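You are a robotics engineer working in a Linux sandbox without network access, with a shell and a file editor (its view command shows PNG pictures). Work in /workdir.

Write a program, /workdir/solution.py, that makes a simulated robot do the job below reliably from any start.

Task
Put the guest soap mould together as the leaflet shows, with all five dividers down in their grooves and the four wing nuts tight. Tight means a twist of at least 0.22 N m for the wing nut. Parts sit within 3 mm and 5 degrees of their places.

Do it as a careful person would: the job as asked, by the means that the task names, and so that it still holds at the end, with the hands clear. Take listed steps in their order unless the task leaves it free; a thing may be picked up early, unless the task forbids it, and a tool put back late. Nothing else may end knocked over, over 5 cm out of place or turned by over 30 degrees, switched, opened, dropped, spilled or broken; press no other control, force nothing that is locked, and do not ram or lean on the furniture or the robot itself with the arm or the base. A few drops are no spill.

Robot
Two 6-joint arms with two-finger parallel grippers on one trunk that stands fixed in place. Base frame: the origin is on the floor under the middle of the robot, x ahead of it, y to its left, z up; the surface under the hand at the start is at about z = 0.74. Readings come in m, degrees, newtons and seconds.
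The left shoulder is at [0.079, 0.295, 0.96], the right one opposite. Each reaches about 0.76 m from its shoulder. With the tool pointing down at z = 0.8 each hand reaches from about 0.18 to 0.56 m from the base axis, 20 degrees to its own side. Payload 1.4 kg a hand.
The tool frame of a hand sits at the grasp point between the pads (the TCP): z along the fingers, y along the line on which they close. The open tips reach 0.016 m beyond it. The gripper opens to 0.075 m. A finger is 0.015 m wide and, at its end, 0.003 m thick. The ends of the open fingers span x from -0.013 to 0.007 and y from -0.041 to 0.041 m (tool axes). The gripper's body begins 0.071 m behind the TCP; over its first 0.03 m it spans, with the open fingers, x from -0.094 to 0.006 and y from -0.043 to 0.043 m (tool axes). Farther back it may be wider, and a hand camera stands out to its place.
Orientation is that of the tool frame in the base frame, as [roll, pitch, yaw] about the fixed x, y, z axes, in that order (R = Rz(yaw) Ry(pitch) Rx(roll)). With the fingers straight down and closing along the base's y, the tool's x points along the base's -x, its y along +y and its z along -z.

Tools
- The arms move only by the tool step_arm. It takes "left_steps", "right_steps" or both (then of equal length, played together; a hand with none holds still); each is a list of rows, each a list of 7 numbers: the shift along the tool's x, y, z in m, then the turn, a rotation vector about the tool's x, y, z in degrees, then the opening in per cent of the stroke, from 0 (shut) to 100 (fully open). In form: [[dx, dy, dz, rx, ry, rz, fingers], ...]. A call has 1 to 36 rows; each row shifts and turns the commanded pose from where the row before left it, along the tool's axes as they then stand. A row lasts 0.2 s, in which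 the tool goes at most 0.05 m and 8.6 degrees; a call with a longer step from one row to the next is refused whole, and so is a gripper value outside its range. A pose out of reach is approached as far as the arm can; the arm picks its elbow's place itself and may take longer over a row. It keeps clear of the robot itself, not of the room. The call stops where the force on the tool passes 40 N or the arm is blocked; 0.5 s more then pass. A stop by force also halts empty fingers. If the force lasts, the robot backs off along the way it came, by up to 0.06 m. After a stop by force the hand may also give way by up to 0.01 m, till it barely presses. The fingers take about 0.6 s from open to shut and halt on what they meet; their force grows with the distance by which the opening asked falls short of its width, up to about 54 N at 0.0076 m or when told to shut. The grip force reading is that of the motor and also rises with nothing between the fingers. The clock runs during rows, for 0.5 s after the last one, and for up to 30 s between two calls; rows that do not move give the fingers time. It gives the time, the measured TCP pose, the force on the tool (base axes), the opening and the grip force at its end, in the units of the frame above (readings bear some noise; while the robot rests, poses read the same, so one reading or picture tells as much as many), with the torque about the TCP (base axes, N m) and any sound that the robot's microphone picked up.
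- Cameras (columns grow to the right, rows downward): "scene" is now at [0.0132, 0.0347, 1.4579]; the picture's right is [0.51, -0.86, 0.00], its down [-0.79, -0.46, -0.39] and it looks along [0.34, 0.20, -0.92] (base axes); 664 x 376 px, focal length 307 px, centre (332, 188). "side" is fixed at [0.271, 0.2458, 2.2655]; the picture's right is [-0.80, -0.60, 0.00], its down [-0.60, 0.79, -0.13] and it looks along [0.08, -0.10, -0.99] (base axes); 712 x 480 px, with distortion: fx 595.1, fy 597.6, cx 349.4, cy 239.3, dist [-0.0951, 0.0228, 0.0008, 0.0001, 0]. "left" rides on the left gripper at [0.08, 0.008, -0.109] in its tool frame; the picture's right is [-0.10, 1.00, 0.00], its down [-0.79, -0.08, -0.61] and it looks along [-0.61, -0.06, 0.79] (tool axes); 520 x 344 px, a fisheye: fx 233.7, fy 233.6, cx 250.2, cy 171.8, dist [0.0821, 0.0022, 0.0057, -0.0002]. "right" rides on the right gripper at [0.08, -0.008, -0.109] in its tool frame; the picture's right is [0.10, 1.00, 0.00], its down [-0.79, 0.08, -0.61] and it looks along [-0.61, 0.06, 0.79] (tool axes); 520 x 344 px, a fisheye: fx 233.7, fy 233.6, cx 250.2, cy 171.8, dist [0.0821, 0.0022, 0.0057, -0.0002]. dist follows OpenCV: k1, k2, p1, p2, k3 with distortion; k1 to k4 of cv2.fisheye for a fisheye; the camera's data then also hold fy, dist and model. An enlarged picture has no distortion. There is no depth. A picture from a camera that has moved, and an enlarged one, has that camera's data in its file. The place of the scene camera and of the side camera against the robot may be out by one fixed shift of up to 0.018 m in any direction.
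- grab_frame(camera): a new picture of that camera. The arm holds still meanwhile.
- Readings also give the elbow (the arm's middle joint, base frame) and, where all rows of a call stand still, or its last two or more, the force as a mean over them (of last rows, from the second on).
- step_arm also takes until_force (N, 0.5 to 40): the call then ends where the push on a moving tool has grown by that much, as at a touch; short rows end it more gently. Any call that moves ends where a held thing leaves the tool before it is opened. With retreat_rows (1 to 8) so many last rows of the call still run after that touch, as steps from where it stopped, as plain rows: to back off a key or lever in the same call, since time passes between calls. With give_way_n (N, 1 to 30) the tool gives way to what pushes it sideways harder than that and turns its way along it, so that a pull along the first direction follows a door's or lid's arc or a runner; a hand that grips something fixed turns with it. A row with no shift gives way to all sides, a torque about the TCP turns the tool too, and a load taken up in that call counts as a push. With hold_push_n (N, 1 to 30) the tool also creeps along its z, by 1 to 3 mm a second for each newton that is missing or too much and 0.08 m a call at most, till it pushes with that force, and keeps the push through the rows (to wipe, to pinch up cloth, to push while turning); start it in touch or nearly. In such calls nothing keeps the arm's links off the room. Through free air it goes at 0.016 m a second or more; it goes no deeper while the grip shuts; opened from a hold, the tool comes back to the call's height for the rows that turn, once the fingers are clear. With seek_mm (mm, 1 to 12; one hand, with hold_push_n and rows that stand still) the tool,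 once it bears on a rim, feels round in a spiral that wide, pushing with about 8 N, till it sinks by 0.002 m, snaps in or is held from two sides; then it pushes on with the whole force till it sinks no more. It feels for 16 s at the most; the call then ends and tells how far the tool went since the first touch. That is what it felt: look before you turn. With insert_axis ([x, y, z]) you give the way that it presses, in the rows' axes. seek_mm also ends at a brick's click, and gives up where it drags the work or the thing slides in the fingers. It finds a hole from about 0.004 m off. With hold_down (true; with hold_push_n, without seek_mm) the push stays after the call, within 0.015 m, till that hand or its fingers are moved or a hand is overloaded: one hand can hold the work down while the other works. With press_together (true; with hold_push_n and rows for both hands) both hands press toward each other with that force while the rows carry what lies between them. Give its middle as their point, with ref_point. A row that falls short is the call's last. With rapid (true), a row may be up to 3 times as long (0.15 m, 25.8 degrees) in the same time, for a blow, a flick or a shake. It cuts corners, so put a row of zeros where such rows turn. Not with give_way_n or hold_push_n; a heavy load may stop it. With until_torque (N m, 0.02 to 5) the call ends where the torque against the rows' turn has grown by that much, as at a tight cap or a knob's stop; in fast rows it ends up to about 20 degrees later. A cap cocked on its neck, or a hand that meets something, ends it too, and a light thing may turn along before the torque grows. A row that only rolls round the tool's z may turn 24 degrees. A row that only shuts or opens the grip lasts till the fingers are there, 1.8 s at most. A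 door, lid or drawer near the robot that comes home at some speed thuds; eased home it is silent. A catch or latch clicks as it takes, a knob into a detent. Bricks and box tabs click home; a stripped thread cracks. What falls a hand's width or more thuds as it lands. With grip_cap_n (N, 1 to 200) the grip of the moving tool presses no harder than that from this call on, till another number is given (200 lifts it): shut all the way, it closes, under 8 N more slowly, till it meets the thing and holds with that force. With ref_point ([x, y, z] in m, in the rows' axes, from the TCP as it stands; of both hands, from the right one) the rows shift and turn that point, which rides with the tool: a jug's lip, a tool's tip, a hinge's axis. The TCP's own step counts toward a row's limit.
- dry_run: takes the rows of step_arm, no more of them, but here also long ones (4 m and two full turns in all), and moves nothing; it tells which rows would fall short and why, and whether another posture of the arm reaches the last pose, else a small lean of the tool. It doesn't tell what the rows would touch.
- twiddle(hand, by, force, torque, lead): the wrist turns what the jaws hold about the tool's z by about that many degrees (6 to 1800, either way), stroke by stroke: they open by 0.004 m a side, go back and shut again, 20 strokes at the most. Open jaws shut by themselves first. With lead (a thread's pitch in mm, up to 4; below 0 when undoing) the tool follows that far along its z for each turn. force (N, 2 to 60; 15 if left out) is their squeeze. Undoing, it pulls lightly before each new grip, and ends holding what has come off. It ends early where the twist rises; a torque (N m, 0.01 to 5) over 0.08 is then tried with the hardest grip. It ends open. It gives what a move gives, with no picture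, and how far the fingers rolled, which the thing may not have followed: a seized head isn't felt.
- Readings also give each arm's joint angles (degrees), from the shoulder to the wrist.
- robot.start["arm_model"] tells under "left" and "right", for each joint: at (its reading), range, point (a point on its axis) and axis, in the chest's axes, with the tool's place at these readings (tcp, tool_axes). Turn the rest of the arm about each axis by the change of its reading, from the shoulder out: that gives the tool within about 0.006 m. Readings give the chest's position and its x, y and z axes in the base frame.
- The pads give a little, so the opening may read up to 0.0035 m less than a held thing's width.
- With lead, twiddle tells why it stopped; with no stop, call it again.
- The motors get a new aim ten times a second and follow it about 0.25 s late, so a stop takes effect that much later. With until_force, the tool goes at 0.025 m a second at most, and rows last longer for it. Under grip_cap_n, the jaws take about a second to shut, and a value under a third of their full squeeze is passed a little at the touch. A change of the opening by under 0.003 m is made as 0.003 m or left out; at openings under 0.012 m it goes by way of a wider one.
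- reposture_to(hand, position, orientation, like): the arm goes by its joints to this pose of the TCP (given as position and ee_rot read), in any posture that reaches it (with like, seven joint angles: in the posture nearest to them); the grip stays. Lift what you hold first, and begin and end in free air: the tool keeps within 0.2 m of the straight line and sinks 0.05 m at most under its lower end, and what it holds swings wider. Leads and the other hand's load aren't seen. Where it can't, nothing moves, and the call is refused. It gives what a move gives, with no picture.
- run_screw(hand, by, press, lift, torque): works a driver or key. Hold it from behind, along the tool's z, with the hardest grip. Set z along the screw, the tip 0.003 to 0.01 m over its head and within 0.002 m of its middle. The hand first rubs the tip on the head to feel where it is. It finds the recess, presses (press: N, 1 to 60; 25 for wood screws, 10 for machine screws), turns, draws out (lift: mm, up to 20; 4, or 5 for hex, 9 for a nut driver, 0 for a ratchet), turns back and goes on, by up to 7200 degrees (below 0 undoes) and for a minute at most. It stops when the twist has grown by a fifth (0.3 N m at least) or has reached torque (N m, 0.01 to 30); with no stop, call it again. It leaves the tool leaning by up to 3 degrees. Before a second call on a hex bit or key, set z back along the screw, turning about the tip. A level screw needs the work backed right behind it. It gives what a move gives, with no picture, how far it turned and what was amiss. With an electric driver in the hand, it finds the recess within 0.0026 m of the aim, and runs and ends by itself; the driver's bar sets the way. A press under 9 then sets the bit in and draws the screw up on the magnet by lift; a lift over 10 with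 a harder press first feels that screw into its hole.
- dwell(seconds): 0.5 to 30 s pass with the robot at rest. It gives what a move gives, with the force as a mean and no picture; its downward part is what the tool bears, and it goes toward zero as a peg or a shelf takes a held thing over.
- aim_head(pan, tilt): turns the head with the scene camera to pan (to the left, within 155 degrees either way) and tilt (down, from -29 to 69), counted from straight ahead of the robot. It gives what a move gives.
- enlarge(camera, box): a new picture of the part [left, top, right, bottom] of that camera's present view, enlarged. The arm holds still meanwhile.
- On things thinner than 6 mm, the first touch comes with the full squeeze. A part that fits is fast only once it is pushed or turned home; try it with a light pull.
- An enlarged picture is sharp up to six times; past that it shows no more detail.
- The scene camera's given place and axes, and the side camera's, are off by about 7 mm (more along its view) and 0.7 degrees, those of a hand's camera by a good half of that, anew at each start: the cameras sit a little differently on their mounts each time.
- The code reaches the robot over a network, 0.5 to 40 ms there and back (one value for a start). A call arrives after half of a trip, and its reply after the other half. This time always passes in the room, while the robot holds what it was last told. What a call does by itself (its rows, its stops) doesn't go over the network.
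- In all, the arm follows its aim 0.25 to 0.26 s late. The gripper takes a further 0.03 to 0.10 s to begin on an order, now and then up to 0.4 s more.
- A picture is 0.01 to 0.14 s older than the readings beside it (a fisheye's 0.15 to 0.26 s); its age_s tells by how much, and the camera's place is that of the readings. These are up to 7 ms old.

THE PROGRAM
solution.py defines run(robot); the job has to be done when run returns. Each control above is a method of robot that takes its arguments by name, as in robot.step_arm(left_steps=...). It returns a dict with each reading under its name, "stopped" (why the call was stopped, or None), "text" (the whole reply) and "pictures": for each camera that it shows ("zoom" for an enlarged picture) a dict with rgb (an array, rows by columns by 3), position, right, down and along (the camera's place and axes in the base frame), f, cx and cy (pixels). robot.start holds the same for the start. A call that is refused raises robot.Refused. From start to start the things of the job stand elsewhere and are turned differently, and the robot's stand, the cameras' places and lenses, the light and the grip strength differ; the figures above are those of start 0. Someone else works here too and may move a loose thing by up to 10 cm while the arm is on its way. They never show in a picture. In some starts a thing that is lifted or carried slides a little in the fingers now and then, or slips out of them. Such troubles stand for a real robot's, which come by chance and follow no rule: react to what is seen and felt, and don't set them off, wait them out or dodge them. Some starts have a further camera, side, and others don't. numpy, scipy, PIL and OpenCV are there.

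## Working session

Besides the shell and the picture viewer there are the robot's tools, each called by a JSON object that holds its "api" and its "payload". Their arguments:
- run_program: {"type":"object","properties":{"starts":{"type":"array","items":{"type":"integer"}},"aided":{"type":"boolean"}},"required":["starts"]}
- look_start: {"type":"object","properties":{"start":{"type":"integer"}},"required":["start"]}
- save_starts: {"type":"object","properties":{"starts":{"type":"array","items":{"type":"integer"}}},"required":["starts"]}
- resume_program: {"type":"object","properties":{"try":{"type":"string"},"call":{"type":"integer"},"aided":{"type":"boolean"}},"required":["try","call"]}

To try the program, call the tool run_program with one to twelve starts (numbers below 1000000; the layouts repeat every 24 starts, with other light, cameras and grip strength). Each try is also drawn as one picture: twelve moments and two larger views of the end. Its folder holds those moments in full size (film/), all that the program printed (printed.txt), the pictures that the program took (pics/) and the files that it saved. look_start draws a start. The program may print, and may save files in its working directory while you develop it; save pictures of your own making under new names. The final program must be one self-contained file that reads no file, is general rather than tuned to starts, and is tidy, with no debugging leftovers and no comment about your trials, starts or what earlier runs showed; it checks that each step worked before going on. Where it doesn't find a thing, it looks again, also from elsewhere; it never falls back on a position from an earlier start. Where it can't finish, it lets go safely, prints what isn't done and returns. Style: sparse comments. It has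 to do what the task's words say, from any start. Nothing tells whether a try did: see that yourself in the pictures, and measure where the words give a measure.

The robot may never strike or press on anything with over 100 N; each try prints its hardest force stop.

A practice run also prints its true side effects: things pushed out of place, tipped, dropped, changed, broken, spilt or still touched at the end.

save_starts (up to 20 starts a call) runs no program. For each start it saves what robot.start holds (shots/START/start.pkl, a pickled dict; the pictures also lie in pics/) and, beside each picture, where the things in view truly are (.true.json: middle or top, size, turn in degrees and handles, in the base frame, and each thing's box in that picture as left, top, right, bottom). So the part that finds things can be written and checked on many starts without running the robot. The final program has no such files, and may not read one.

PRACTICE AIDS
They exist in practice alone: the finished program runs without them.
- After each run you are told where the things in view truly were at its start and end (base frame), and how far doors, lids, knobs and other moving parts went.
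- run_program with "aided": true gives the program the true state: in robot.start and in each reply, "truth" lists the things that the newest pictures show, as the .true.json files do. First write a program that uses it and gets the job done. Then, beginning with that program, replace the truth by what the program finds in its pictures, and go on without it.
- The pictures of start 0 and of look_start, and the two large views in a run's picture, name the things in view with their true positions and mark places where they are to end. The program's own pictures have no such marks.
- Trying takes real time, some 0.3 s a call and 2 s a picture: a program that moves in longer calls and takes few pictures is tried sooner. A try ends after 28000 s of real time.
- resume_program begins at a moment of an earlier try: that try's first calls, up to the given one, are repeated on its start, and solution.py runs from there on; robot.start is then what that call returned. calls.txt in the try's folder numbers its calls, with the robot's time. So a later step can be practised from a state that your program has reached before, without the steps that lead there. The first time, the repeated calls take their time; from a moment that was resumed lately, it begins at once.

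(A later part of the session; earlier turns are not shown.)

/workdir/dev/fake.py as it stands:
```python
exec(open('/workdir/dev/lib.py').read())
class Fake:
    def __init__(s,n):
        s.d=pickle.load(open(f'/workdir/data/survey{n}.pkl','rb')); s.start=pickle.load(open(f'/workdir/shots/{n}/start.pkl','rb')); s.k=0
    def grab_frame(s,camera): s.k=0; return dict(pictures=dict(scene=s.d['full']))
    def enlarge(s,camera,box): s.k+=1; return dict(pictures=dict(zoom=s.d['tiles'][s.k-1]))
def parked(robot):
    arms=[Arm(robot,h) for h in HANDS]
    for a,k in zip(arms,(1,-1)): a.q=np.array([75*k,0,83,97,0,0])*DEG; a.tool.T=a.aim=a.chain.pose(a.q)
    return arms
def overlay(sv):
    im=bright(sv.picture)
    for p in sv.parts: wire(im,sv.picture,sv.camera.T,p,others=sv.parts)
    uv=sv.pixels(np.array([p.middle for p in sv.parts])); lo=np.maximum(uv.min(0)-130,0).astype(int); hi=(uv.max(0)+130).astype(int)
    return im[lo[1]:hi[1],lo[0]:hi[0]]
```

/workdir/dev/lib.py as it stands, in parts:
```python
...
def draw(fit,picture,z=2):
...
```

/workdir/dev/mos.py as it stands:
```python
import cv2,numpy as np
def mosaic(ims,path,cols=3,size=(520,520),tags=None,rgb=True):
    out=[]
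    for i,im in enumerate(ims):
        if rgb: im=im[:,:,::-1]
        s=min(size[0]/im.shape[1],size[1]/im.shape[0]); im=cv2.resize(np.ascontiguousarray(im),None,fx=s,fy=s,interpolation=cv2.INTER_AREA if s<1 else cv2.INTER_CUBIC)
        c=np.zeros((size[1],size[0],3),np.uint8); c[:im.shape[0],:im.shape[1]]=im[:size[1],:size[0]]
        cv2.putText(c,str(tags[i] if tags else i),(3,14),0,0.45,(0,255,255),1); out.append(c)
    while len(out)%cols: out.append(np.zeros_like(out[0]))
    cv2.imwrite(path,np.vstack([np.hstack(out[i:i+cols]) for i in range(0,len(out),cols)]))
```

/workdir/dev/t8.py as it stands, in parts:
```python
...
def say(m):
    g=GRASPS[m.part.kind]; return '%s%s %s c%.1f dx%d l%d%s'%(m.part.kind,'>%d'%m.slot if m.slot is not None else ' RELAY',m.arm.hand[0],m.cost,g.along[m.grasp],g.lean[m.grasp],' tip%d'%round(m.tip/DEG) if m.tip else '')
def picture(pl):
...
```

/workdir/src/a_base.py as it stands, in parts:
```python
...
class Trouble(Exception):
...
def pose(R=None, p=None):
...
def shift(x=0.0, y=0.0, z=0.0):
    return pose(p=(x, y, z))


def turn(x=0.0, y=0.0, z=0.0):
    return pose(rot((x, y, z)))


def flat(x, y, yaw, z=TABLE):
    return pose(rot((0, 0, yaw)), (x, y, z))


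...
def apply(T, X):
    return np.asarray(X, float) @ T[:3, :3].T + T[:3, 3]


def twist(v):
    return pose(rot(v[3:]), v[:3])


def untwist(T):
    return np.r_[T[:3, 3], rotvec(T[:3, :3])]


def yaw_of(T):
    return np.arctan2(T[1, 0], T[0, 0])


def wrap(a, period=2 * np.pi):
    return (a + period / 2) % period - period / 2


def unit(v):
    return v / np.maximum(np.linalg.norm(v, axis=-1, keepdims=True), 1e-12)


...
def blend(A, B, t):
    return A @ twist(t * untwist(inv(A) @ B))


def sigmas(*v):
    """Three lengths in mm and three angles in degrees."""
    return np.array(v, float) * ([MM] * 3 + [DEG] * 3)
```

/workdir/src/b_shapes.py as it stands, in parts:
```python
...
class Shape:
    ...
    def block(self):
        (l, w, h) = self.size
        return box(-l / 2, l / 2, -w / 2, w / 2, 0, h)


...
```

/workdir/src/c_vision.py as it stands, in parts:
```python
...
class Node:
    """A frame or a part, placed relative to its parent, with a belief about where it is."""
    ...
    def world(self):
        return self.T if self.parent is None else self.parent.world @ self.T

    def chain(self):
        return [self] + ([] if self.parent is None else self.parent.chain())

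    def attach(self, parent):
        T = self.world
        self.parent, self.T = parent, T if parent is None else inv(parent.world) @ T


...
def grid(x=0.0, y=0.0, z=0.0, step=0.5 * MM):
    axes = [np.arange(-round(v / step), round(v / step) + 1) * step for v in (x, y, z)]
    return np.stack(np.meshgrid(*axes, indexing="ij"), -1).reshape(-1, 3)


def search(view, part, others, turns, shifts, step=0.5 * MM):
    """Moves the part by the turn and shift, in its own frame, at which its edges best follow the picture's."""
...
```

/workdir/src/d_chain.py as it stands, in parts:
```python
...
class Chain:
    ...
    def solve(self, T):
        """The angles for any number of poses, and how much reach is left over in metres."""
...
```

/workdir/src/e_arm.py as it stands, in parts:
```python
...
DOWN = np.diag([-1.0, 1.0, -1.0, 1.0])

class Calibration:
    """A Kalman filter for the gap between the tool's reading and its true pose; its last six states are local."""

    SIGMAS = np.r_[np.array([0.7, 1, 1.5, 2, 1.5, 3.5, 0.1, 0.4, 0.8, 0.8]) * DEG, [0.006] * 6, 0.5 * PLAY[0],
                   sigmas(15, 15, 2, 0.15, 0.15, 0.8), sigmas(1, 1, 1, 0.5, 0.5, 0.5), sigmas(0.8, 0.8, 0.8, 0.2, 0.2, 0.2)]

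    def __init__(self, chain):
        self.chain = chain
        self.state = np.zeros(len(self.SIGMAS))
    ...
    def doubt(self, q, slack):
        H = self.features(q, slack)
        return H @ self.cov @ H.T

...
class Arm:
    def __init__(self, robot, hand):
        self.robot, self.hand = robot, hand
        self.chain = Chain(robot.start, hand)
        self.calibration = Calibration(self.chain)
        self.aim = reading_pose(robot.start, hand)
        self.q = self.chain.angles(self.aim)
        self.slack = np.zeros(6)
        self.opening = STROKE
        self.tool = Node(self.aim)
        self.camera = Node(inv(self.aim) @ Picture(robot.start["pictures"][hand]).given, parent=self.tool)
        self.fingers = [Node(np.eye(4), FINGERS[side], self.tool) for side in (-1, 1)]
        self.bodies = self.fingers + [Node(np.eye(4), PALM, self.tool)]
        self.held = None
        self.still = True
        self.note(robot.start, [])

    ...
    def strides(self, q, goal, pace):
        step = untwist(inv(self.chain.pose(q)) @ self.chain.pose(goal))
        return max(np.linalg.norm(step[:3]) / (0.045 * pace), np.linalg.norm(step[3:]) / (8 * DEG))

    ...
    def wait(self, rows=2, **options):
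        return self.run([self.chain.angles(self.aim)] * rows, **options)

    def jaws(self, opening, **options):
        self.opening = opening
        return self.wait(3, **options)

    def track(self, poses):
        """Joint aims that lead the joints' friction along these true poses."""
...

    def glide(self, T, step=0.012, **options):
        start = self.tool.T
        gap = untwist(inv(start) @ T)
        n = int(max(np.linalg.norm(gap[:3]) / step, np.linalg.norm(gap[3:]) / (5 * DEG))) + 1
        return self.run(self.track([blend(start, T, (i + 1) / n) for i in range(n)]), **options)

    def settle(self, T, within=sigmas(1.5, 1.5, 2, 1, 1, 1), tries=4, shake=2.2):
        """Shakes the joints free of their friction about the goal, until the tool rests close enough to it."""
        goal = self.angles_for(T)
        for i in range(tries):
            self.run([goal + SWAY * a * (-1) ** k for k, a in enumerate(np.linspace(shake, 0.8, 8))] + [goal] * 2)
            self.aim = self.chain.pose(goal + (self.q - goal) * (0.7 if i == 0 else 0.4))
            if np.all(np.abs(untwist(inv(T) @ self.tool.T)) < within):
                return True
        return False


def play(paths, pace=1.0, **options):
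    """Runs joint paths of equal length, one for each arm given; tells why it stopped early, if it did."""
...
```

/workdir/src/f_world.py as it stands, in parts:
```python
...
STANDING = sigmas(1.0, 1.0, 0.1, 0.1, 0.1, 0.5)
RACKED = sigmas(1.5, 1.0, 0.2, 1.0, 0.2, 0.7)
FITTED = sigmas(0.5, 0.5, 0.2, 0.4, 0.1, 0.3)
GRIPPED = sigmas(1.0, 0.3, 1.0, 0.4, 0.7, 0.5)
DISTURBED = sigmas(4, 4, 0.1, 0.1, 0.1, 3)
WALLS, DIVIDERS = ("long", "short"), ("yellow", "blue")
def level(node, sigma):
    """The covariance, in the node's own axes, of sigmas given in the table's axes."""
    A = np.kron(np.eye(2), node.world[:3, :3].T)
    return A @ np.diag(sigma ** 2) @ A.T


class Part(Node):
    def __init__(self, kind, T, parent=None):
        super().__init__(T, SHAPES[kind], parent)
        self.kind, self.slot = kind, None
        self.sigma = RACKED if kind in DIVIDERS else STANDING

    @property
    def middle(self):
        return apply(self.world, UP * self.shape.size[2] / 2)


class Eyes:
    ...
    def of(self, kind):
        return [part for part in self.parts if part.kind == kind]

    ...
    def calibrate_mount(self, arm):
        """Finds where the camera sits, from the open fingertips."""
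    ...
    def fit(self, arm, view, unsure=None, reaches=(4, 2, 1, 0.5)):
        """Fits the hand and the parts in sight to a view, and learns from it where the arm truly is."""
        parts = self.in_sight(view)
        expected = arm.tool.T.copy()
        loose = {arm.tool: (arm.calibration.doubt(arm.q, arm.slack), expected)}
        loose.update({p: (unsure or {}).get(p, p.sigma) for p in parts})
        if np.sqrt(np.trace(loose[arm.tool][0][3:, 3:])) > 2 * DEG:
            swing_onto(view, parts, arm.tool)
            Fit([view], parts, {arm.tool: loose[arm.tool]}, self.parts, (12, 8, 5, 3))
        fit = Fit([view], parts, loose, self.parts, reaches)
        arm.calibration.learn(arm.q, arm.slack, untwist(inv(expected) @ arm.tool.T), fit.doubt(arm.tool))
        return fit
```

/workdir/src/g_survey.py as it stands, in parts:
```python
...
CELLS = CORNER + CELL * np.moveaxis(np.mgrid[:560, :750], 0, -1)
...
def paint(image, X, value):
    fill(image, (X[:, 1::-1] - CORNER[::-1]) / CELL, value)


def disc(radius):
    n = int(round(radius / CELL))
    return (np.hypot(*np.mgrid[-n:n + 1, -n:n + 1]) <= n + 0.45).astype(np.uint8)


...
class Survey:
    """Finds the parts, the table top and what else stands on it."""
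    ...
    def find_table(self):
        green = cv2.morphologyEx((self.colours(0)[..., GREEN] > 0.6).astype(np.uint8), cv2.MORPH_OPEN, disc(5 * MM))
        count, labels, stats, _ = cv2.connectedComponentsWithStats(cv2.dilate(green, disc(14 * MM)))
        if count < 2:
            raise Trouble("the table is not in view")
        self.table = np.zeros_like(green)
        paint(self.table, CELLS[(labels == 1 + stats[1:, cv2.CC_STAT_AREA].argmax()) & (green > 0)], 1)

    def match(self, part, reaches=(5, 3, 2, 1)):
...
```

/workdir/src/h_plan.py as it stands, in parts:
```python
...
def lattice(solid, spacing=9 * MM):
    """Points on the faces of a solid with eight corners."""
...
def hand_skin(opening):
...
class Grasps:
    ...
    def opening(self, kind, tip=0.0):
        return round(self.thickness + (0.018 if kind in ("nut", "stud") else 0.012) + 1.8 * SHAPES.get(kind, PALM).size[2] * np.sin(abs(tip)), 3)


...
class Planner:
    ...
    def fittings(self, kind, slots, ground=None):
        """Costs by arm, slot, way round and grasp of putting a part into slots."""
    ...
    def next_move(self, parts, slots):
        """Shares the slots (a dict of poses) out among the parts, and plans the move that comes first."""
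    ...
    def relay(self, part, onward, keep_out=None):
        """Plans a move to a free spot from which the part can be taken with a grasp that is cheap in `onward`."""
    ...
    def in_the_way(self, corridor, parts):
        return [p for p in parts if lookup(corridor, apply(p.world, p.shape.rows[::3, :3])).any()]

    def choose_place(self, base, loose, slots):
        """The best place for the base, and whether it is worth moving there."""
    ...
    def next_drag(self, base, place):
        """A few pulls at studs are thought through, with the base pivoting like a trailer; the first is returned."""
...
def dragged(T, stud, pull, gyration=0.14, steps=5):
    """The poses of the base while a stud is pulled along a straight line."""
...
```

```bash
cd /workdir; (python3 dev/t8.py a 1 2 3 4 5 6 8 9 10 11 12 > /tmp/a.txt 2>&1 & python3 dev/t8.py b 13 14 15 16 17 18 19 20 21 22 23 > /tmp/b.txt 2>&1; wait); cat /tmp/a.txt /tmp/b.txt | python3 -c "
import sys,re
for l in sys.stdin:
    it=l.strip().split(' | '); keep=[]
    for x in it:
        m=re.search(r' c([\d.]+|inf) ',x)
        if m and 'RELAY' not in x and float(m[1])<2.2: continue
        keep.append(x.replace(' RELAY','~').replace('clear ','^'))
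    print(' | '.join(keep))
"
```

```text
1 12s base [ 0.58  0.1  92.4 ]->[ 0.4  0.1 92.4] 16s | ^bar~ r c3.6 dx10 l-10 | ^bar~ l c3.5 dx10 l-10 | ^nut~ r c3.6 dx12 l-12 | L90(l-15) | R90(l-15) | L68(l-15) | L50(l-15) | left [1.21 1.07 0.91] | long~ l c3.3 dx0 l-10 | short>1 l c4.2 dx12 l-10 tip20 | nut>2 l c2.6 dx0 l-12 | TROUBLE no way to bring a wing nut to its place
2 6s base [ 0.47  0.09 81.79]->[ 0.37  0.07 81.79] 16s | ^bar~ l c3.2 dx10 l-10 | L90(l-15) | L81(l-15) | left [-3.03  3.54  1.28] | short>0 l c4.1 dx12 l-10 tip-20 | bar>0 r c2.5 dx52 l-10
3 7s base [ 0.53  0.16 94.87]->[ 0.33  0.14 94.87] 18s | ^bar~ l c3.8 dx10 l-10 | ^bar~ l c3.8 dx10 l-10 | L90(l-15) | L90(l-15) | L90(l-15) | L36(l-15) | left [0.28 3.88 0.35] | TROUBLE no way to bring a short divider to its place
4 7s base [ 0.44  0.13 89.21]->[ 0.4   0.11 89.21] 13s | ^bar~ l c3.5 dx10 l-10 | ^nut~ l c3.2 dx0 l-12 | L49(l-15) | L50(l-15) | left [ 0.02 -0.43 -0.4 ] | nut>2 l c3.1 dx0 l-28
5 10s base [  0.51   0.02 177.41]->[  0.36   0.04 177.41] 12s | ^bar~ l c3.6 dx10 l-10 | ^bar~ r c3.7 dx10 l-10 | L90(l-15) | L90(l-15) | left [ 1.81 -0.12  0.11] | long~ l c3.3 dx0 l0 | nut~ l c4.3 dx0 l0 | nut~ l c8.9 dx12 l0 tip-10
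6 9s base [ 0.52  0.18 92.15]->[ 0.37  0.12 92.15] 13s | ^bar~ l c4.6 dx10 l-18 | ^bar~ r c4.3 dx38 l-26 | ^nut~ l c3.2 dx12 l-12 | ^nut~ r c3.4 dx12 l-12 | L90(l-15) | L50(l-15) | L90(l-15) | left [-0.52 -2.55 -0.38] | short>0 l c3.7 dx0 l0 tip-20 | yellow>0 l c2.2 dx26 l-34 | blue>2 r c2.8 dx36 l-34 | nut~ r c6.6 dx12 l-12 tip-10
8 10s base [ 0.57  0.01 91.36]->[ 0.39  0.03 91.36] 14s | ^bar~ l c4.4 dx10 l-10 | ^bar~ l c4.6 dx10 l-10 | L90(l-15) | R90(l-15) | L70(l-15) | R50(l-15) | left [ 2.17  2.24 -0.1 ] | long~ l c3.3 dx0 l-10 | nut>3 r c2.6 dx0 l-12
9 14s base [ 0.54  0.08 88.4 ]->[ 0.36  0.1  78.4 ] 20s | ^bar~ r c3.4 dx10 l-10 | ^bar~ l c3.8 dx10 l-10 | L90(l-15) | R90(l-15) | L90(l-15) | L33(l-15) | left [-2.07  6.16 -1.67] | short~ l c3.1 dx12 l-10 | blue>2 r c2.6 dx44 l-26 | nut~ r c6.7 dx12 l-48 | TROUBLE no way to bring a wing nut to its place
10 13s base [ 0.51  0.12 92.27]->[ 0.38  0.08 92.27] 11s | ^bar~ l c3.4 dx10 l-10 | ^bar~ r c3.5 dx10 l-10 | ^nut~ l c3.9 dx12 l-12 | L90(l-15) | L90(l-15) | L50(l-15) | left [ 0.94  1.7  -1.09] | long~ l c3.1 dx0 l-10 | short~ l c3.0 dx12 l-10 | nut~ r c7.7 dx12 l0 tip-10 | TROUBLE no way to bring a wing nut to its place
11 7s base [ 0.5   0.08 94.35]->[ 0.39  0.06 94.35] 16s | ^bar~ l c3.8 dx10 l-10 | R90(l-15) | L90(l-15) | left [ 2.67 -9.24  1.15] | nut~ r c3.9 dx12 l0
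12 14s base [ 0.51  0.16 94.22]->[ 0.35  0.14 94.22] 12s | ^short~ l c3.2 dx12 l-10 | ^bar~ l c3.3 dx10 l-10 | ^bar~ l c3.5 dx10 l-10 | L90(l-15) | L50(l-15) | L90(l-15) | L25(l-15) | left [ 0.06 -1.32 -0.07] | long~ l c3.9 dx35 l-34 | short~ l c3.0 dx12 l-10 | blue>2 l c2.5 dx36 l-26 | nut~ r c4.3 dx12 l-42 | nut~ r c4.7 dx12 l-42
13 15s base [ 0.55  0.2  86.19]->[ 0.36  0.18 86.19] 16s | ^bar~ l c3.5 dx10 l-10 | ^bar~ l c3.6 dx10 l-10 | ^nut~ r c3.5 dx12 l-12 | ^nut~ r c3.9 dx0 l-12 | L90(l-15) | L90(l-15) | L50(l-15) | L61(l-15) | left [-1.29  3.77 -0.83] | short~ l c3.0 dx12 l-10 | blue>2 l c2.3 dx44 l-18 | blue>0 r c3.0 dx-7 l-34 | nut~ r c6.6 dx12 l-12 tip10
14 12s base [ 0.52  0.01 86.13]->[ 0.37  0.01 86.13] 14s | ^bar~ l c3.7 dx10 l-10 | ^bar~ l c4.6 dx10 l-10 | L90(l-15) | R90(l-15) | R25(l-15) | L25(l-15) | left [ 0.01 -0.33 -0.3 ] | short~ l c3.5 dx12 l-26
15 7s base [0.55 0.13 0.28]->[0.4  0.15 0.28] 9s | ^bar~ l c3.5 dx10 l-10 | ^bar~ l c3.6 dx10 l-10 | ^nut~ l c3.3 dx12 l-12 | L90(l-15) | L90(l-15) | left [-1.4  -1.89 -0.9 ] | blue>0 r c2.2 dx44 l-26 | blue>2 l c2.6 dx44 l-26
16 5s base [ 0.49  0.07 86.66]->[ 0.42  0.07 86.66] 14s | ^bar~ l c3.7 dx10 l-10 | L50(l-15) | L50(l-15) | left [0.29 0.11 0.12] | long>1 l c2.5 dx-18 l15
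17 14s base [ 0.63  0.07 97.74]->[ 0.43  0.05 87.74] 15s | ^bar~ l c3.7 dx10 l-10 | ^bar~ l c4.3 dx10 l-10 | ^nut~ r c3.3 dx12 l-12 | R90(l-28) | L90(l-15) | L90(l-15) | L50(l-15) | left [ 0.59 -0.84 -0.06] | long~ l c3.5 dx18 l-18 | nut~ r c4.1 dx12 l-20
18 14s base [ 0.6   0.07 87.47]->[ 0.38  0.07 87.47] 11s | ^bar~ r c3.5 dx10 l-10 | ^bar~ l c3.7 dx10 l-10 | ^nut~ r c4.9 dx12 l0 | ^nut~ l c3.1 dx12 l-12 | L50(l-15) | L50(l-15) | R90(l-15) | L90(l-15) | L90(l-15) | left [ 0.67 -2.56  0.23] | long~ l c3.7 dx0 l-26 | nut~ r c3.9 dx12 l-12
19 7s base [ 0.44  0.18 92.38]->[ 0.33  0.14 82.38] 8s | ^bar~ l c3.7 dx10 l-10 | L90(l-15) | L50(l-15) | L34(l-15) | left [0.43 0.23 1.34] | blue>2 l c3.1 dx0 l-34 | TROUBLE no way to bring a wing nut to its place
20 8s base [ 0.57  0.24 91.6 ]->[ 0.45  0.24 91.6 ] 21s | ^bar~ l c4.4 dx10 l-10 | ^nut~ l c3.7 dx12 l-12 | L90(l-15) | L25(l-15) | L90(l-15) | left [ 0.79  2.44 -0.84] | blue>1 l c2.2 dx44 l-26 | blue>2 l c2.5 dx36 l-34 | nut>0 l c2.2 dx0 l-20
21 13s base [ 0.49  0.13 84.58]->[ 0.32  0.13 84.58] 15s | ^bar~ l c3.2 dx0 l-10 | ^bar~ l c3.5 dx10 l-10 | ^nut~ l c3.5 dx12 l-20 | ^nut~ l c3.4 dx12 l-12 | L90(l-15) | L90(l-15) | L50(l-15) | L50(l-15) | left [-1.21 -1.98 -1.16] | short~ l c3.1 dx12 l-10 | blue>2 r c3.4 dx0 l-34
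22 12s base [ 0.48  0.16 92.44]->[ 0.33  0.14 92.44] 16s | ^bar~ l c4.1 dx10 l-10 | ^bar~ l c3.7 dx-10 l0 | ^nut~ r c3.6 dx12 l-12 | L90(l-15) | L25(l-15) | L90(l-15) | L19(l-15) | left [-0.57  1.27 -0.22] | blue>2 l c2.5 dx-7 l-34 | nut~ r c4.7 dx12 l-42
23 13s base [ 0.55  0.09 92.94]->[ 0.36  0.07 92.94] 11s | ^bar~ l c3.5 dx10 l-10 | ^bar~ r c3.6 dx10 l-10 | ^nut~ r c3.3 dx12 l-12 | L50(l-15) | R90(l-15) | L90(l-15) | L50(l-15) | left [ 0.75 -2.61  0.27] | long~ l c3.2 dx0 l-10 | short>1 l c4.4 dx12 l-26 tip20 | nut~ r c4.4 dx0 l0 | TROUBLE no way to bring a wing nut to its place
```

View /workdir/pics/b.png

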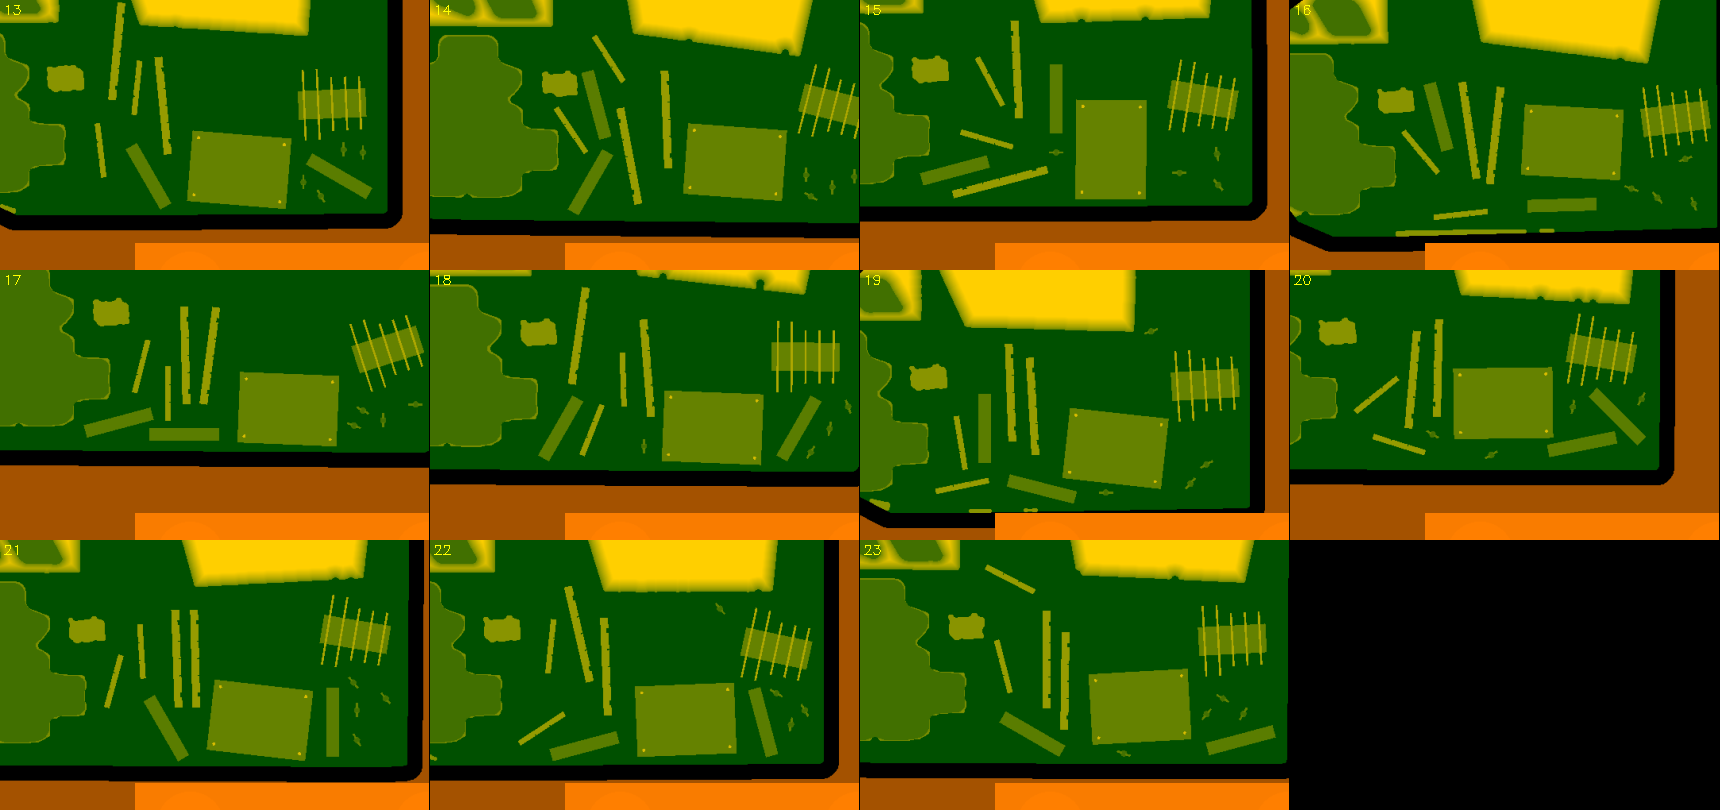

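```bash
cd /workdir; python3 - <<'E'
p='/workdir/src/g_survey.py'; s=open(p).read()
s=s.replace('''        self.table = np.zeros_like(green)
        paint(self.table, CELLS[(labels == 1 + stats[1:, cv2.CC_STAT_AREA].argmax()) & (green > 0)], 1)
''','''        spots = CELLS[(labels == 1 + stats[1:, cv2.CC_STAT_AREA].argmax()) & (green > 0)]
        self.table, lower_rim = np.zeros_like(green), np.zeros_like(green)
        paint(self.table, spots, 1)
        paint(lower_rim, spots + 0.035 * (spots - self.camera.T[:2, 3]), 1)
        self.table &= lower_rim
''')
open(p,'w').write(s)
p='/workdir/src/f_world.py'; s=open(p).read()
s=s.replace('''        loose.update({p: (unsure or {}).get(p, p.sigma) for p in parts})
''','''        for part in parts + [p.parent for p in parts if isinstance(p.parent, Part)]:
            loose[part] = (unsure or {}).get(part, part.belief())
''').replace('''        self.sigma = RACKED if kind in DIVIDERS else STANDING
''','''        self.nominal = None if parent is None else T

    def belief(self):
        """How far the part may have strayed since it was last seen, and from where."""
        if self.parent is None:
            return level(self, STANDING)
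        if not isinstance(self.parent, Part):
            return GRIPPED
        return RACKED if self.slot is None else FITTED, blend(self.nominal, self.T, 0.75)
''')
open(p,'w').write(s)
E
cat > src/i_hands.py <<'E'


# ---------------------------------------------------------------- handling

class Lost(Trouble):
    """A part is not where it was believed to be."""


def parked(arm):
    return np.array([75 * np.sign(arm.chain.root[1]), 0, 83, 97, 0, 0]) * DEG


class Hands:
    def __init__(self, robot):
        self.robot = robot
        self.arms = [Arm(robot, hand) for hand in HANDS]
        self.eyes = Eyes(robot, self.arms)
        self.parts = self.eyes.parts
        self.survey = Survey(self.eyes)
        self.planner = Planner(self.arms, self.survey)
        self.working, self.calibrated = None, []

    @property
    def base(self):
        return self.eyes.of("base")[0]

    def route(self, arm, goal):
        """Poses that lead to the goal, no higher than it takes to clear everything on the way."""
        ground = self.planner.ground(arm.held)
        body = hand_skin(round(max(arm.width, arm.opening), 3))
        if arm.held:
            body = np.vstack([body, apply(arm.held.T, lattice(arm.held.shape.block(), 0.015))])
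        best = (np.inf, None)
        for radius in (1.0, 0.46, 0.40, 0.34):
            stops = []
            for T in (arm.tool.T, goal):
                out = (T[:3, 3] - arm.chain.root) * (1, 1, 0)
                stops.append(pose(p=-unit(out) * max(np.linalg.norm(out) - radius, 0)) @ T)
            knots = arm.chain.angles(np.array([arm.tool.T, *stops, goal]))
            path = [knots[0]]
            for a, b in zip(knots, knots[1:]):
                path += list(np.linspace(a, b, 1 + int(np.ceil(2.5 * arm.strides(a, b, 0.6) - 0.01)))[1:])
            poses = np.array([arm.chain.pose(q) for q in path])
            lift = np.maximum(0.014 - ground.gap(poses, body, 0.014), 0)
            lift = np.array([lift[max(i - 2, 0):i + 3].max() for i in range(len(lift))])
            lift = np.minimum(np.maximum.accumulate(lift), np.maximum.accumulate(lift[::-1])[::-1])
            poses[:, 2, 3] += lift
            q, spare = arm.chain.solve(poses)
            cost = lift.max() + 0.0003 * len(path) + 4 * max(-spare.min(), 0) + max(q[:, 2].max() - 150 * DEG, 0)
            best = min(best, (cost, poses), key=lambda b: b[0])
        if best[0] > 0.3:
            raise Trouble("the way is blocked")
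        return best[1]

    def travel(self, arm, goal):
        poses = self.route(arm, goal)
        self.check(arm, arm.along([poses[0]], 0.012, list(poses[2:-1:2]) + [poses[-1]], [goal]))

    def check(self, arm, stopped):
        if arm.held and arm.width < 0.25 * arm.held.shape.size[1] - 0.001:
            raise Trouble(f"the {arm.held.shape.name} slipped out")
        if stopped:
            raise Trouble(stopped)

    def park(self):
        if self.working:
            self.travel(self.working, self.working.chain.pose(parked(self.working)))
        self.working = None

    def use(self, arm):
        if self.working is not arm:
            self.park()
            self.working = arm
        if arm not in self.calibrated:
            self.calibrate(arm)
            self.calibrated.append(arm)

    def calibrate(self, arm):
        """Looks at the fingertips and the table from a few postures."""
        toward = self.base.world[:2, 3] - arm.chain.root[:2]
        mounted = seen = 0
        arm.opening = STROKE
        for swing, twist_, lean in ((-5, 0, -15), (10, 45, 0), (-15, -45, 0), (20, 0, 0), (0, 20, -25), (-30, 0, 0)):
            angle = np.arctan2(toward[1], toward[0]) + swing * DEG * np.sign(arm.chain.root[1]) * -1
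            spot = arm.chain.root[:2] + 0.39 * np.array([np.cos(angle), np.sin(angle)])
            self.travel(arm, flat(*spot, angle + twist_ * DEG, TABLE + 0.16) @ DOWN @ turn(y=lean * DEG))
            mounted = mounted or self.eyes.calibrate_mount(arm)
            if mounted:
                self.eyes.fit(arm, self.eyes.view(arm), {p: level(p, DISTURBED * 0.5) for p in self.parts if p.parent is None}, (6, 4, 2, 1))
                seen += 1
            if seen == 3:
                return
        if not seen:
            raise Trouble(f"the {arm.hand} camera does not show the fingertips")

    def spot(self, arm, part, wide):
        """Looks at a part on the table or in the rack from close by."""
        view = self.eyes.view(arm, [part.middle] * (part.kind == "nut"))
        root = part.parent or part
        if part.kind == "nut":
            self.eyes.fit(arm, view)
            angles, span, step = (range(-90, 90, 6), 0.012, MM) if wide else (range(-8, 9, 2), 0.003, 0.5 * MM)
            search(view, part, self.parts, [turn(z=a * DEG) for a in angles], grid(span, span, 0, step), step)
            fit = self.eyes.fit(arm, view, reaches=(1, 0.5))
        else:
            fit = self.eyes.fit(arm, view, {root: level(root, DISTURBED)} if wide else None, (8, 5, 3, 2, 1, 0.5) if wide else (3, 2, 1, 0.5))
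        support, count = fit.support(part)
        if (support < 0.45 or count < 15) and part.kind != "nut":
            raise Lost(f"the {part.shape.name} is not where it was")

    def reach(self, arm, T, within):
        self.check(arm, arm.glide(T, 0.006))
        for _ in range(2):
            if np.all(np.abs(untwist(inv(T) @ arm.tool.T)) < within):
                return True
            arm.settle(T, within, 1, 1.6)
        return np.all(np.abs(untwist(inv(T) @ arm.tool.T)) < 2 * within)

    def take(self, move):
        part, arm, grasps = move.part, move.arm, GRASPS[move.part.kind]
        self.use(arm)
        grip = turn(x=move.tip) @ grasps.poses[move.grasp]
        rise = part.shape.size[2] - apply(grasps.poses[move.grasp], TIP * UP)[2]
        arm.opening = max(grasps.opening(part.kind, move.tip), 0.04)
        self.travel(arm, shift(z=rise + 0.03) @ part.world @ grip)
        self.spot(arm, part, True)
        arm.opening = grasps.opening(part.kind, move.tip)
        self.reach(arm, shift(z=rise + 0.007) @ part.world @ grip, sigmas(2, 2, 3, 1.5, 1.5, 1.5))
        self.spot(arm, part, False)
        if not self.reach(arm, part.world @ grip, sigmas(2, 1.5, 1.2 if part.kind in ("nut", "bar") else 2, 1.5, 1.5, 1.5)):
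            raise Lost(f"the fingers do not get round the {part.shape.name}")
        off = untwist(inv(part.world @ grip) @ arm.tool.T) * (1, 0, 1, 0, 1, 0)
        arm.jaws(0)
        log("took", part.kind, off / U, "width", arm.width, arm.reply[arm.hand + "_grip_force"])
        part.parent, part.T, arm.held = arm.tool, inv(grasps.poses[move.grasp] @ twist(off)), part
        self.check(arm, arm.glide(shift(z=0.02) @ arm.tool.T, 0.005))

    def let_go(self, arm, parent=None):
        part = arm.held
        arm.held = None
        part.attach(parent)
        arm.jaws(GRASPS[part.kind].opening(part.kind))
        return part

    def study(self, arm, details=()):
        """Looks at the part in the hand together with what lies below it."""
        part = arm.held
        view = self.eyes.view(arm, details)
        return self.eyes.fit(arm, view, {part: sigmas(2, 0.3, 1.5, 0.4, 1.5, 0.5)}, (3, 2, 1, 0.5))

    def set_down(self, move):
        arm, part = move.arm, move.part
        self.travel(arm, shift(z=0.016) @ move.goal @ inv(part.T))
        self.study(arm)
        self.reach(arm, shift(z=0.006) @ move.goal @ inv(part.T), sigmas(3, 3, 3, 1, 1, 2))
        self.check(arm, arm.glide(shift(z=-0.003) @ move.goal @ inv(part.T), 0.003))
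        arm.wait()
        log("set down", untwist(inv(move.goal) @ part.world) / U)
        self.let_go(arm)
        part.T = flat(*part.T[:2, 3], yaw_of(part.T))
        arm.glide(shift(z=part.shape.size[2] + 0.01) @ arm.tool.T, 0.008)

    def drag(self, arm, stud, grasp, pull):
        self.use(arm)
        grip = GRASPS["stud"].poses[grasp]

        def at(z=0.0):
            return pose(p=apply(self.base.world, stud) + z * UP) @ grip

        arm.opening = 0.04
        self.travel(arm, at(0.04))
        self.spot(arm, self.base, True)
        arm.opening = GRASPS["stud"].opening("stud")
        self.reach(arm, at(0.024), sigmas(2, 2, 3, 2, 2, 2))
        self.reach(arm, at(), sigmas(1.5, 2, 3, 2, 2, 2))
        arm.jaws(0)
        start = arm.tool.T
        self.check(arm, arm.glide(pose(p=pull + 0.008 * unit(pull)) @ start, 0.006))
        arm.wait()
        log("dragged", pull / MM, (arm.tool.T - start)[:3, 3] / MM, "width", arm.width, "force", arm.force)
        arm.settle(arm.tool.T, tries=1, shake=1.2)
        self.base.T = expected = dragged(self.base.T, stud, (arm.tool.T - start)[:3, 3])[-1]
        arm.jaws(GRASPS["stud"].opening("stud"))
        arm.glide(shift(z=0.045) @ arm.tool.T)
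        view = self.eyes.view(arm)
        pivot = pose(p=stud)
        search(view, self.base, self.parts, [pivot @ turn(z=a * DEG) @ inv(pivot) for a in range(-16, 17)], grid(0.008, 0.008, 0, 2 * MM), 2 * MM)
        fit = self.eyes.fit(arm, view, {self.base: level(self.base, DISTURBED)})
        log("   base off model", untwist(inv(expected) @ self.base.T) / U, fit.support(self.base))

    def seat(self, kind, slot):
        """Where a part belongs, going by where the walls that hold its ends have come to stand."""
        T = SLOTS[kind][slot]
        hosts = [p for p in self.eyes.of(dict(short="long", yellow="short", blue="long").get(kind)) if p.slot is not None]
        if len(hosts) == 2:
            ends = apply(T, np.outer((-0.5, 0.5), (SHAPES[kind].size[0], 0, 0))) + ENTRY[kind] * UP
            for end in ends:
                host = min(hosts, key=lambda p: np.linalg.norm(p.T[:3, 3] - end))
                end[:] = apply(host.T @ inv(host.nominal), end)
            T = flat(*ends.mean(0)[:2], np.arctan2(*(ends[1] - ends[0])[1::-1]), T[2, 3])
        return self.base.world @ T

    def insert(self, move):
        arm, part, kind = move.arm, move.part, move.part.kind
        entry = ENTRY[kind]
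        way = turn(z=np.pi * round(yaw_of(inv(self.seat(kind, move.slot)) @ move.goal) / np.pi))
        near = np.sign(apply(inv(part.T), arm.camera.T[:3, 3])[0])

        def aim(z, y=0.0, pitch=0.0):
            return self.seat(kind, move.slot) @ way @ shift(0, y, z) @ turn(y=near * pitch) @ inv(part.T)

        def off():
            return untwist(inv(self.seat(kind, move.slot) @ way) @ part.world)

        def near_end():
            return [apply(part.world, (near * min(part.shape.size[0] / 2 - 0.01, 0.08), 0, 0))]

        self.travel(arm, aim(entry + 0.016))
        self.study(arm, near_end())
        for attempt in range(6):
            arm.settle(aim(entry + 0.006), sigmas(1, 1, 2, 0.6, 0.6, 0.5), 3)
            self.study(arm, near_end())
            ok = arm.settle(aim(entry + 0.003), sigmas(0.5, 0.4, 1.5, 0.6, 0.5, 0.25) * (2 if kind in ("long", "bar", "blue") else 1), 6, 1.8)
            log("above", kind, ok, off() / U, arm.force)
            arm.glide(aim(entry - 0.008), 0.002)
            arm.wait()
            log("  pressed", off() / U, arm.force)
            for k in range(3):
                if off()[2] < entry - 0.005:
                    break
                arm.settle(aim(entry - 0.008), tries=1, shake=2 + 0.5 * k)
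                log("  shaken", off() / U, arm.force)
            if off()[2] < entry - 0.005:
                break
        else:
            raise Trouble(f"the {part.shape.name} does not go in")
        outward = -0.002 * (kind in WALLS)
        arm.glide(aim(-0.002), 0.004)
        arm.wait()
        log("  down", off() / U, arm.force)
        for k in range(4):
            arm.settle(aim(-0.004 - 0.002 * k, outward), tries=1, shake=2 + 0.5 * k)
            log("  shaken", off() / U, arm.force, arm.torque)
            if off()[2] < 0.0015:
                break
        arm.settle(aim(-0.001, outward), tries=1, shake=1.2)
        part.slot, part.nominal = move.slot, SLOTS[kind][move.slot] @ way
        self.let_go(arm, self.base)
        part.T = inv(self.base.world) @ self.seat(kind, move.slot) @ way
        arm.glide(shift(z=0.045) @ arm.tool.T, 0.008)
        fit = self.eyes.fit(arm, self.eyes.view(arm), {part: sigmas(1, 1, 2, 1, 1, 0.5)})
        log("  placed", kind, untwist(inv(part.nominal) @ part.T) / U, fit.support(part))

    def screw(self, move):
        arm, nut = move.arm, move.part
        stud = STUDS[move.slot]
        yaw = yaw_of(move.goal)

        def aim(z, angle=0.0):
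            tip = apply(self.base.world, stud)
            return flat(*tip[:2], yaw - angle, tip[2] + z) @ inv(nut.T)

        def off():
            return nut.world[:3, 3] - apply(self.base.world, stud)

        self.travel(arm, aim(0.016))
        self.study(arm, [nut.middle])
        arm.settle(aim(0.008), sigmas(1, 1, 2, 1, 1, 1), 3)
        self.study(arm, [nut.middle])
        arm.settle(aim(0.003), sigmas(0.5, 0.5, 1.5, 1, 1, 1), 8, 1.8)
        arm.glide(aim(-0.008), 0.002)
        grip = nut.T.copy()
        z = -0.003
        for stroke in range(24):
            before = yaw_of(arm.tool.T)
            stopped = arm.run(arm.track([aim(z - (0.004 if stroke < 2 else 0.001), a * DEG) for a in np.arange(7.5, 181, 7.5)]), until_torque=0.3)
            arm.wait(3)
            log("stroke", stroke, off() / MM, wrap(before - yaw_of(arm.tool.T) - np.pi) / DEG + 180, arm.force, arm.torque, arm.width, stopped)
            if stopped:
                log(arm.reply["text"][:300])
                turned = (yaw - yaw_of(nut.world) + 0.3) % (2 * np.pi) - 0.3
                for extra in (4, 8, 12):
                    arm.run(arm.track([aim(z, turned + extra * DEG)]))
                    arm.wait(3)
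                    log("  extra", extra, (yaw - yaw_of(nut.world) - turned) % (2 * np.pi) / DEG, arm.force, arm.torque, arm.reply["stopped"])
                arm.run(arm.track([aim(z, turned)]))
                break
            z = max(z - 0.0005, -ENTRY["nut"])
            arm.jaws(0.046)
            arm.run(arm.track([aim(z, a * DEG) for a in np.arange(172.5, -1, -7.5)]))
            arm.settle(aim(z), sigmas(1.5, 1.5, 1, 2, 2, 2), 2, 1.6)
            arm.jaws(0)
        nut.slot = move.slot
        self.let_go(arm, self.base)
        nut.nominal = nut.T = flat(*stud[:2], yaw_of(nut.T), SLOTS["nut"][0][2, 3])
        arm.glide(shift(z=0.04) @ arm.tool.T, 0.008)
        self.eyes.fit(arm, self.eyes.view(arm, [nut.middle]))
E
cat > src/j_job.py <<'E'


# ---------------------------------------------------------------- the job

class Job(Hands):
    def loose(self, kind=None):
        return [p for p in self.parts if p.kind in SLOTS and p.slot is None and kind in (None, p.kind)]

    def free(self, kind):
        return [i for i in range(len(SLOTS[kind])) if i not in [p.slot for p in self.eyes.of(kind)]]

    def carry_out(self, move):
        log("MOVE", say(move))
        self.take(move)
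        if move.slot is None:
            self.set_down(move)
        elif move.part.kind == "nut":
            self.screw(move)
        else:
            self.insert(move)

    def begin(self):
        play({arm: [parked(arm)] * 3 for arm in self.arms})
        self.robot.aim_head(pan=15, tilt=58)
        self.survey.run()

    def fetch_base(self):
        planner, base = self.planner, self.base
        self.use(self.arms[0])
        place, worthwhile = planner.choose_place(base, self.loose(), {kind: self.free(kind) for kind in SLOTS})
        if not worthwhile:
            return
        corridor = planner.corridor(base, place)
        for part in planner.in_the_way(corridor, self.loose()):
            onward = planner.fittings(part.kind, place @ np.array(SLOTS[part.kind])).min((1, 2))
            self.carry_out(planner.relay(part, onward, cv2.dilate(corridor.astype(np.uint8), disc(0.014)) > 0))
            checkpoint(self)
        for _ in range(10):
            drag = planner.next_drag(base, place)
            if drag is None:
                break
            self.drag(*drag)
        log("base", untwist(inv(place) @ base.T) / U)

    def assemble(self):
        for kind in SLOTS:
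            while self.loose(kind):
                checkpoint(self)
                self.carry_out(self.planner.next_move(self.loose(kind), {i: self.base.world @ SLOTS[kind][i] for i in self.free(kind)}))
        self.park()
E
python3 - <<'E'
p='/workdir/src/e_arm.py'; s=open(p).read()
a=s.index('    def glide(self'); b=s.index('    def settle(')
s=s[:a]+'''    def along(self, first, step, middle, last):
        """Goes straight to the first pose in short steps, through the middle ones, and straight on to the last."""
        return self.run(self.track(line(self.tool.T, first[0], step) + middle + line(middle[-1], last[0], step)))

    def glide(self, T, step=0.012, **options):
        return self.run(self.track(line(self.tool.T, T, step)), **options)

'''+s[b:]
s=s.replace('''class Calibration:''','''def line(start, end, step):
    gap = untwist(inv(start) @ end)
    n = int(max(np.linalg.norm(gap[:3]) / step, np.linalg.norm(gap[3:]) / (5 * DEG))) + 1
    return [blend(start, end, (i + 1) / n) for i in range(n)]


class Calibration:''')
open(p,'w').write(s)
E
cat > dev/aid.py <<'E'
exec(open('/workdir/dev/lib.py').read())
import traceback
LOG=open('log.txt','w'); NPIC=[0]; T0=time.time(); CALLS=[0]
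def log(*a): print('%4d %4d'%(time.time()-T0,CALLS[0]),*a,file=LOG,flush=True)
START=int(os.getcwd().split('start')[-1].split('_')[0]) if 'start' in os.getcwd() else 0
def snap(fit,view,tag):
    NPIC[0]+=1; mosaic([draw(fit,p) for p in view.pictures],f'fit{NPIC[0]:03d}.jpg',cols=len(view.pictures),size=(900,700) if len(view.pictures)>1 else (1040,690))
_fit=Eyes.fit
def fit_logged(self,arm,view,*a,tag='',**k):
    T=arm.tool.T.copy(); old={p:p.T.copy() for p in self.parts}; f=_fit(self,arm,view,*a,**k); snap(f,view,tag)
    log(f'  . fit{NPIC[0]}',arm.hand[0],(untwist(inv(T)@arm.tool.T)/U).round(1),' '.join('%s:%.2f/%d'%(p.kind[:2],*f.support(p)) for p in f.nodes[1:] if sum(m['rim'].sum() for m in f.matches if m['part'] is p)>15))
    if arm.held and arm.held in f.nodes: log('  .    held change',untwist(inv(old[arm.held])@arm.held.T)/U,'sd',np.sqrt(np.diag(f.doubt(arm.held)))/U,'%.2f/%d'%f.support(arm.held))
    return f
Eyes.fit=fit_logged
def say(m):
    g=GRASPS[m.part.kind]; return '%s%s %s c%.1f dx%d l%d%s'%(m.part.kind,'>%d'%m.slot if m.slot is not None else ' RELAY',m.arm.hand[0],m.cost,g.along[m.grasp],g.lean[m.grasp],' tip%d'%round(m.tip/DEG) if m.tip else '') if m.arm else 'impossible '+m.part.kind
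class Counted:
    def __init__(s,r): s.r=r; s.start=r.start; s.Refused=r.Refused
    def __getattr__(s,n):
        f=getattr(s.r,n)
        def g(**k):
            CALLS[0]+=1; r=f(**k)
            extra=[l for l in r.get('text','').split('\n') if 'sound' in l or 'heard' in l]
            if r.get('stopped') or extra: log('  !',n,r.get('stopped'),extra)
            return r
        return g
def checkpoint(job):
    st=dict(parts=[(p.kind,p.T,p.slot,p.nominal,job.parts.index(p.parent) if p.parent in job.parts else None) for p in job.parts],
        arms=[{k:v for k,v in a.__dict__.items() if k in('chain','calibration','aim','q','slack','opening','width')}|dict(cam=a.camera.T,tool=a.tool.T) for a in job.arms],
        hues=job.eyes.hues,cam=job.survey.camera.T,clutter=job.survey.clutter,table=job.survey.table,working=job.working and job.working.hand,calibrated=[a.hand for a in job.calibrated])
    for a in st['arms']: a['chain']=a['chain'].__dict__; a['calibration']=(a['calibration'].state,a['calibration'].cov)
    import gzip; pickle.dump(st,gzip.open(f'cp{CALLS[0]}.pkl','wb',1)); log('checkpoint')
def restore(robot,path):
    import gzip; st=pickle.load(gzip.open(path,'rb')); reply=robot.start; robot.start=pickle.load(open(f'/workdir/shots/{START%24}/start.pkl','rb'))
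    CALLS[0]=int(path.split('cp')[-1][:-4]); job=Job(robot)
    for k,T,slot,nom,_ in st['parts']: p=Part(k,T); p.slot=slot; p.nominal=nom; job.parts.append(p)
    for p,r in zip(job.parts,st['parts']): p.parent=None if r[4] is None else job.parts[r[4]]
    for a,d in zip(job.arms,st['arms']):
        a.chain.__dict__.update(d.pop('chain')); a.calibration.state,a.calibration.cov=d.pop('calibration'); a.camera.T=d.pop('cam'); a.tool.T=d.pop('tool'); a.__dict__.update(d)
    job.eyes.hues=st['hues']; job.survey.camera=Node(st['cam']); job.survey.clutter=st['clutter']; job.survey.table=st['table']
    job.working=([a for a in job.arms if a.hand==st['working']]+[None])[0]; job.calibrated=[a for a in job.arms if a.hand in st['calibrated']]
    return job
E
cat > solution.py <<'E'
exec(open('/workdir/dev/aid.py').read())
def run(robot):
    try:
        job=Job(Counted(robot)); job.begin(); job.fetch_base(); job.assemble()
    except Exception: log(traceback.format_exc())
E
python3 -c "exec(open('/workdir/dev/lib.py').read())"
```

```text
(no output)
```

{"api": "run_program", "payload": {"starts": [0]}}

```text
start 0: the program ran to its end; ended at 586 s after 324 calls; force stops 0; side effects: gm long0 is still touched; gm side1 is still touched; picture: runs/021_start0/film.png
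truly, at the start (base frame, m): mould base middle [0.442, 0.121, 0.783], turned -95.0 degrees; long mould wall middle [0.577, 0.408, 0.761], turned 26.0 degrees; short mould wall middle [0.306, 0.439, 0.761], turned -172.0 degrees; clamp bar middle [0.252, 0.156, 0.747], turned -87.0 degrees; long mould wall middle [0.32, 0.311, 0.761], turned 173.0 degrees; short mould wall middle [0.288, 0.5, 0.761], turned 3.0 degrees; clamp bar middle [0.307, 0.13, 0.747], turned -89.0 degrees; long divider middle [0.501, -0.039, 0.771], turned -1.0 degrees; long divider middle [0.5, -0.074, 0.771], turned -1.0 degrees; short divider middle [0.5, -0.109, 0.771], turned -1.0 degrees; short divider middle [0.499, -0.144, 0.771], turned -1.0 degrees; short divider middle [0.499, -0.179, 0.771], turned -1.0 degrees; wing nut middle [0.361, -0.067, 0.749], turned 155.0 degrees; wing nut middle [0.355, -0.139, 0.749], turned -99.0 degrees; wing nut middle [0.581, 0.019, 0.749], turned -132.0 degrees; wing nut middle [0.294, -0.086, 0.749], turned -4.0 degrees
truly, at the end (base frame, m): mould base middle [0.429, 0.011, 0.783], turned -99.0 degrees; long mould wall middle [0.358, 0.021, 0.781], turned -99.0 degrees; short mould wall middle [0.443, 0.1, 0.781], turned 171.0 degrees; clamp bar middle [0.431, 0.413, 0.747], turned 30.0 degrees; long mould wall middle [0.501, -0.001, 0.781], turned 81.0 degrees; short mould wall middle [0.416, -0.08, 0.781], turned -9.0 degrees; clamp bar middle [0.283, -0.155, 0.747], turned 135.0 degrees; long divider middle [0.507, -0.032, 0.828], turned 32.0 degrees; long divider middle [0.408, 0.014, 0.785], turned 81.0 degrees; short divider middle [0.528, -0.131, 0.771], turned -8.0 degrees; short divider middle [0.523, -0.168, 0.771], turned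 -9.0 degrees; short divider middle [0.518, -0.203, 0.771], turned -9.0 degrees; wing nut middle [0.37, -0.113, 0.749], turned 152.0 degrees; wing nut middle [0.355, -0.139, 0.749], turned -99.0 degrees; wing nut middle [0.581, 0.019, 0.749], turned -132.0 degrees; wing nut middle [0.294, -0.086, 0.749], turned -4.0 degrees
```

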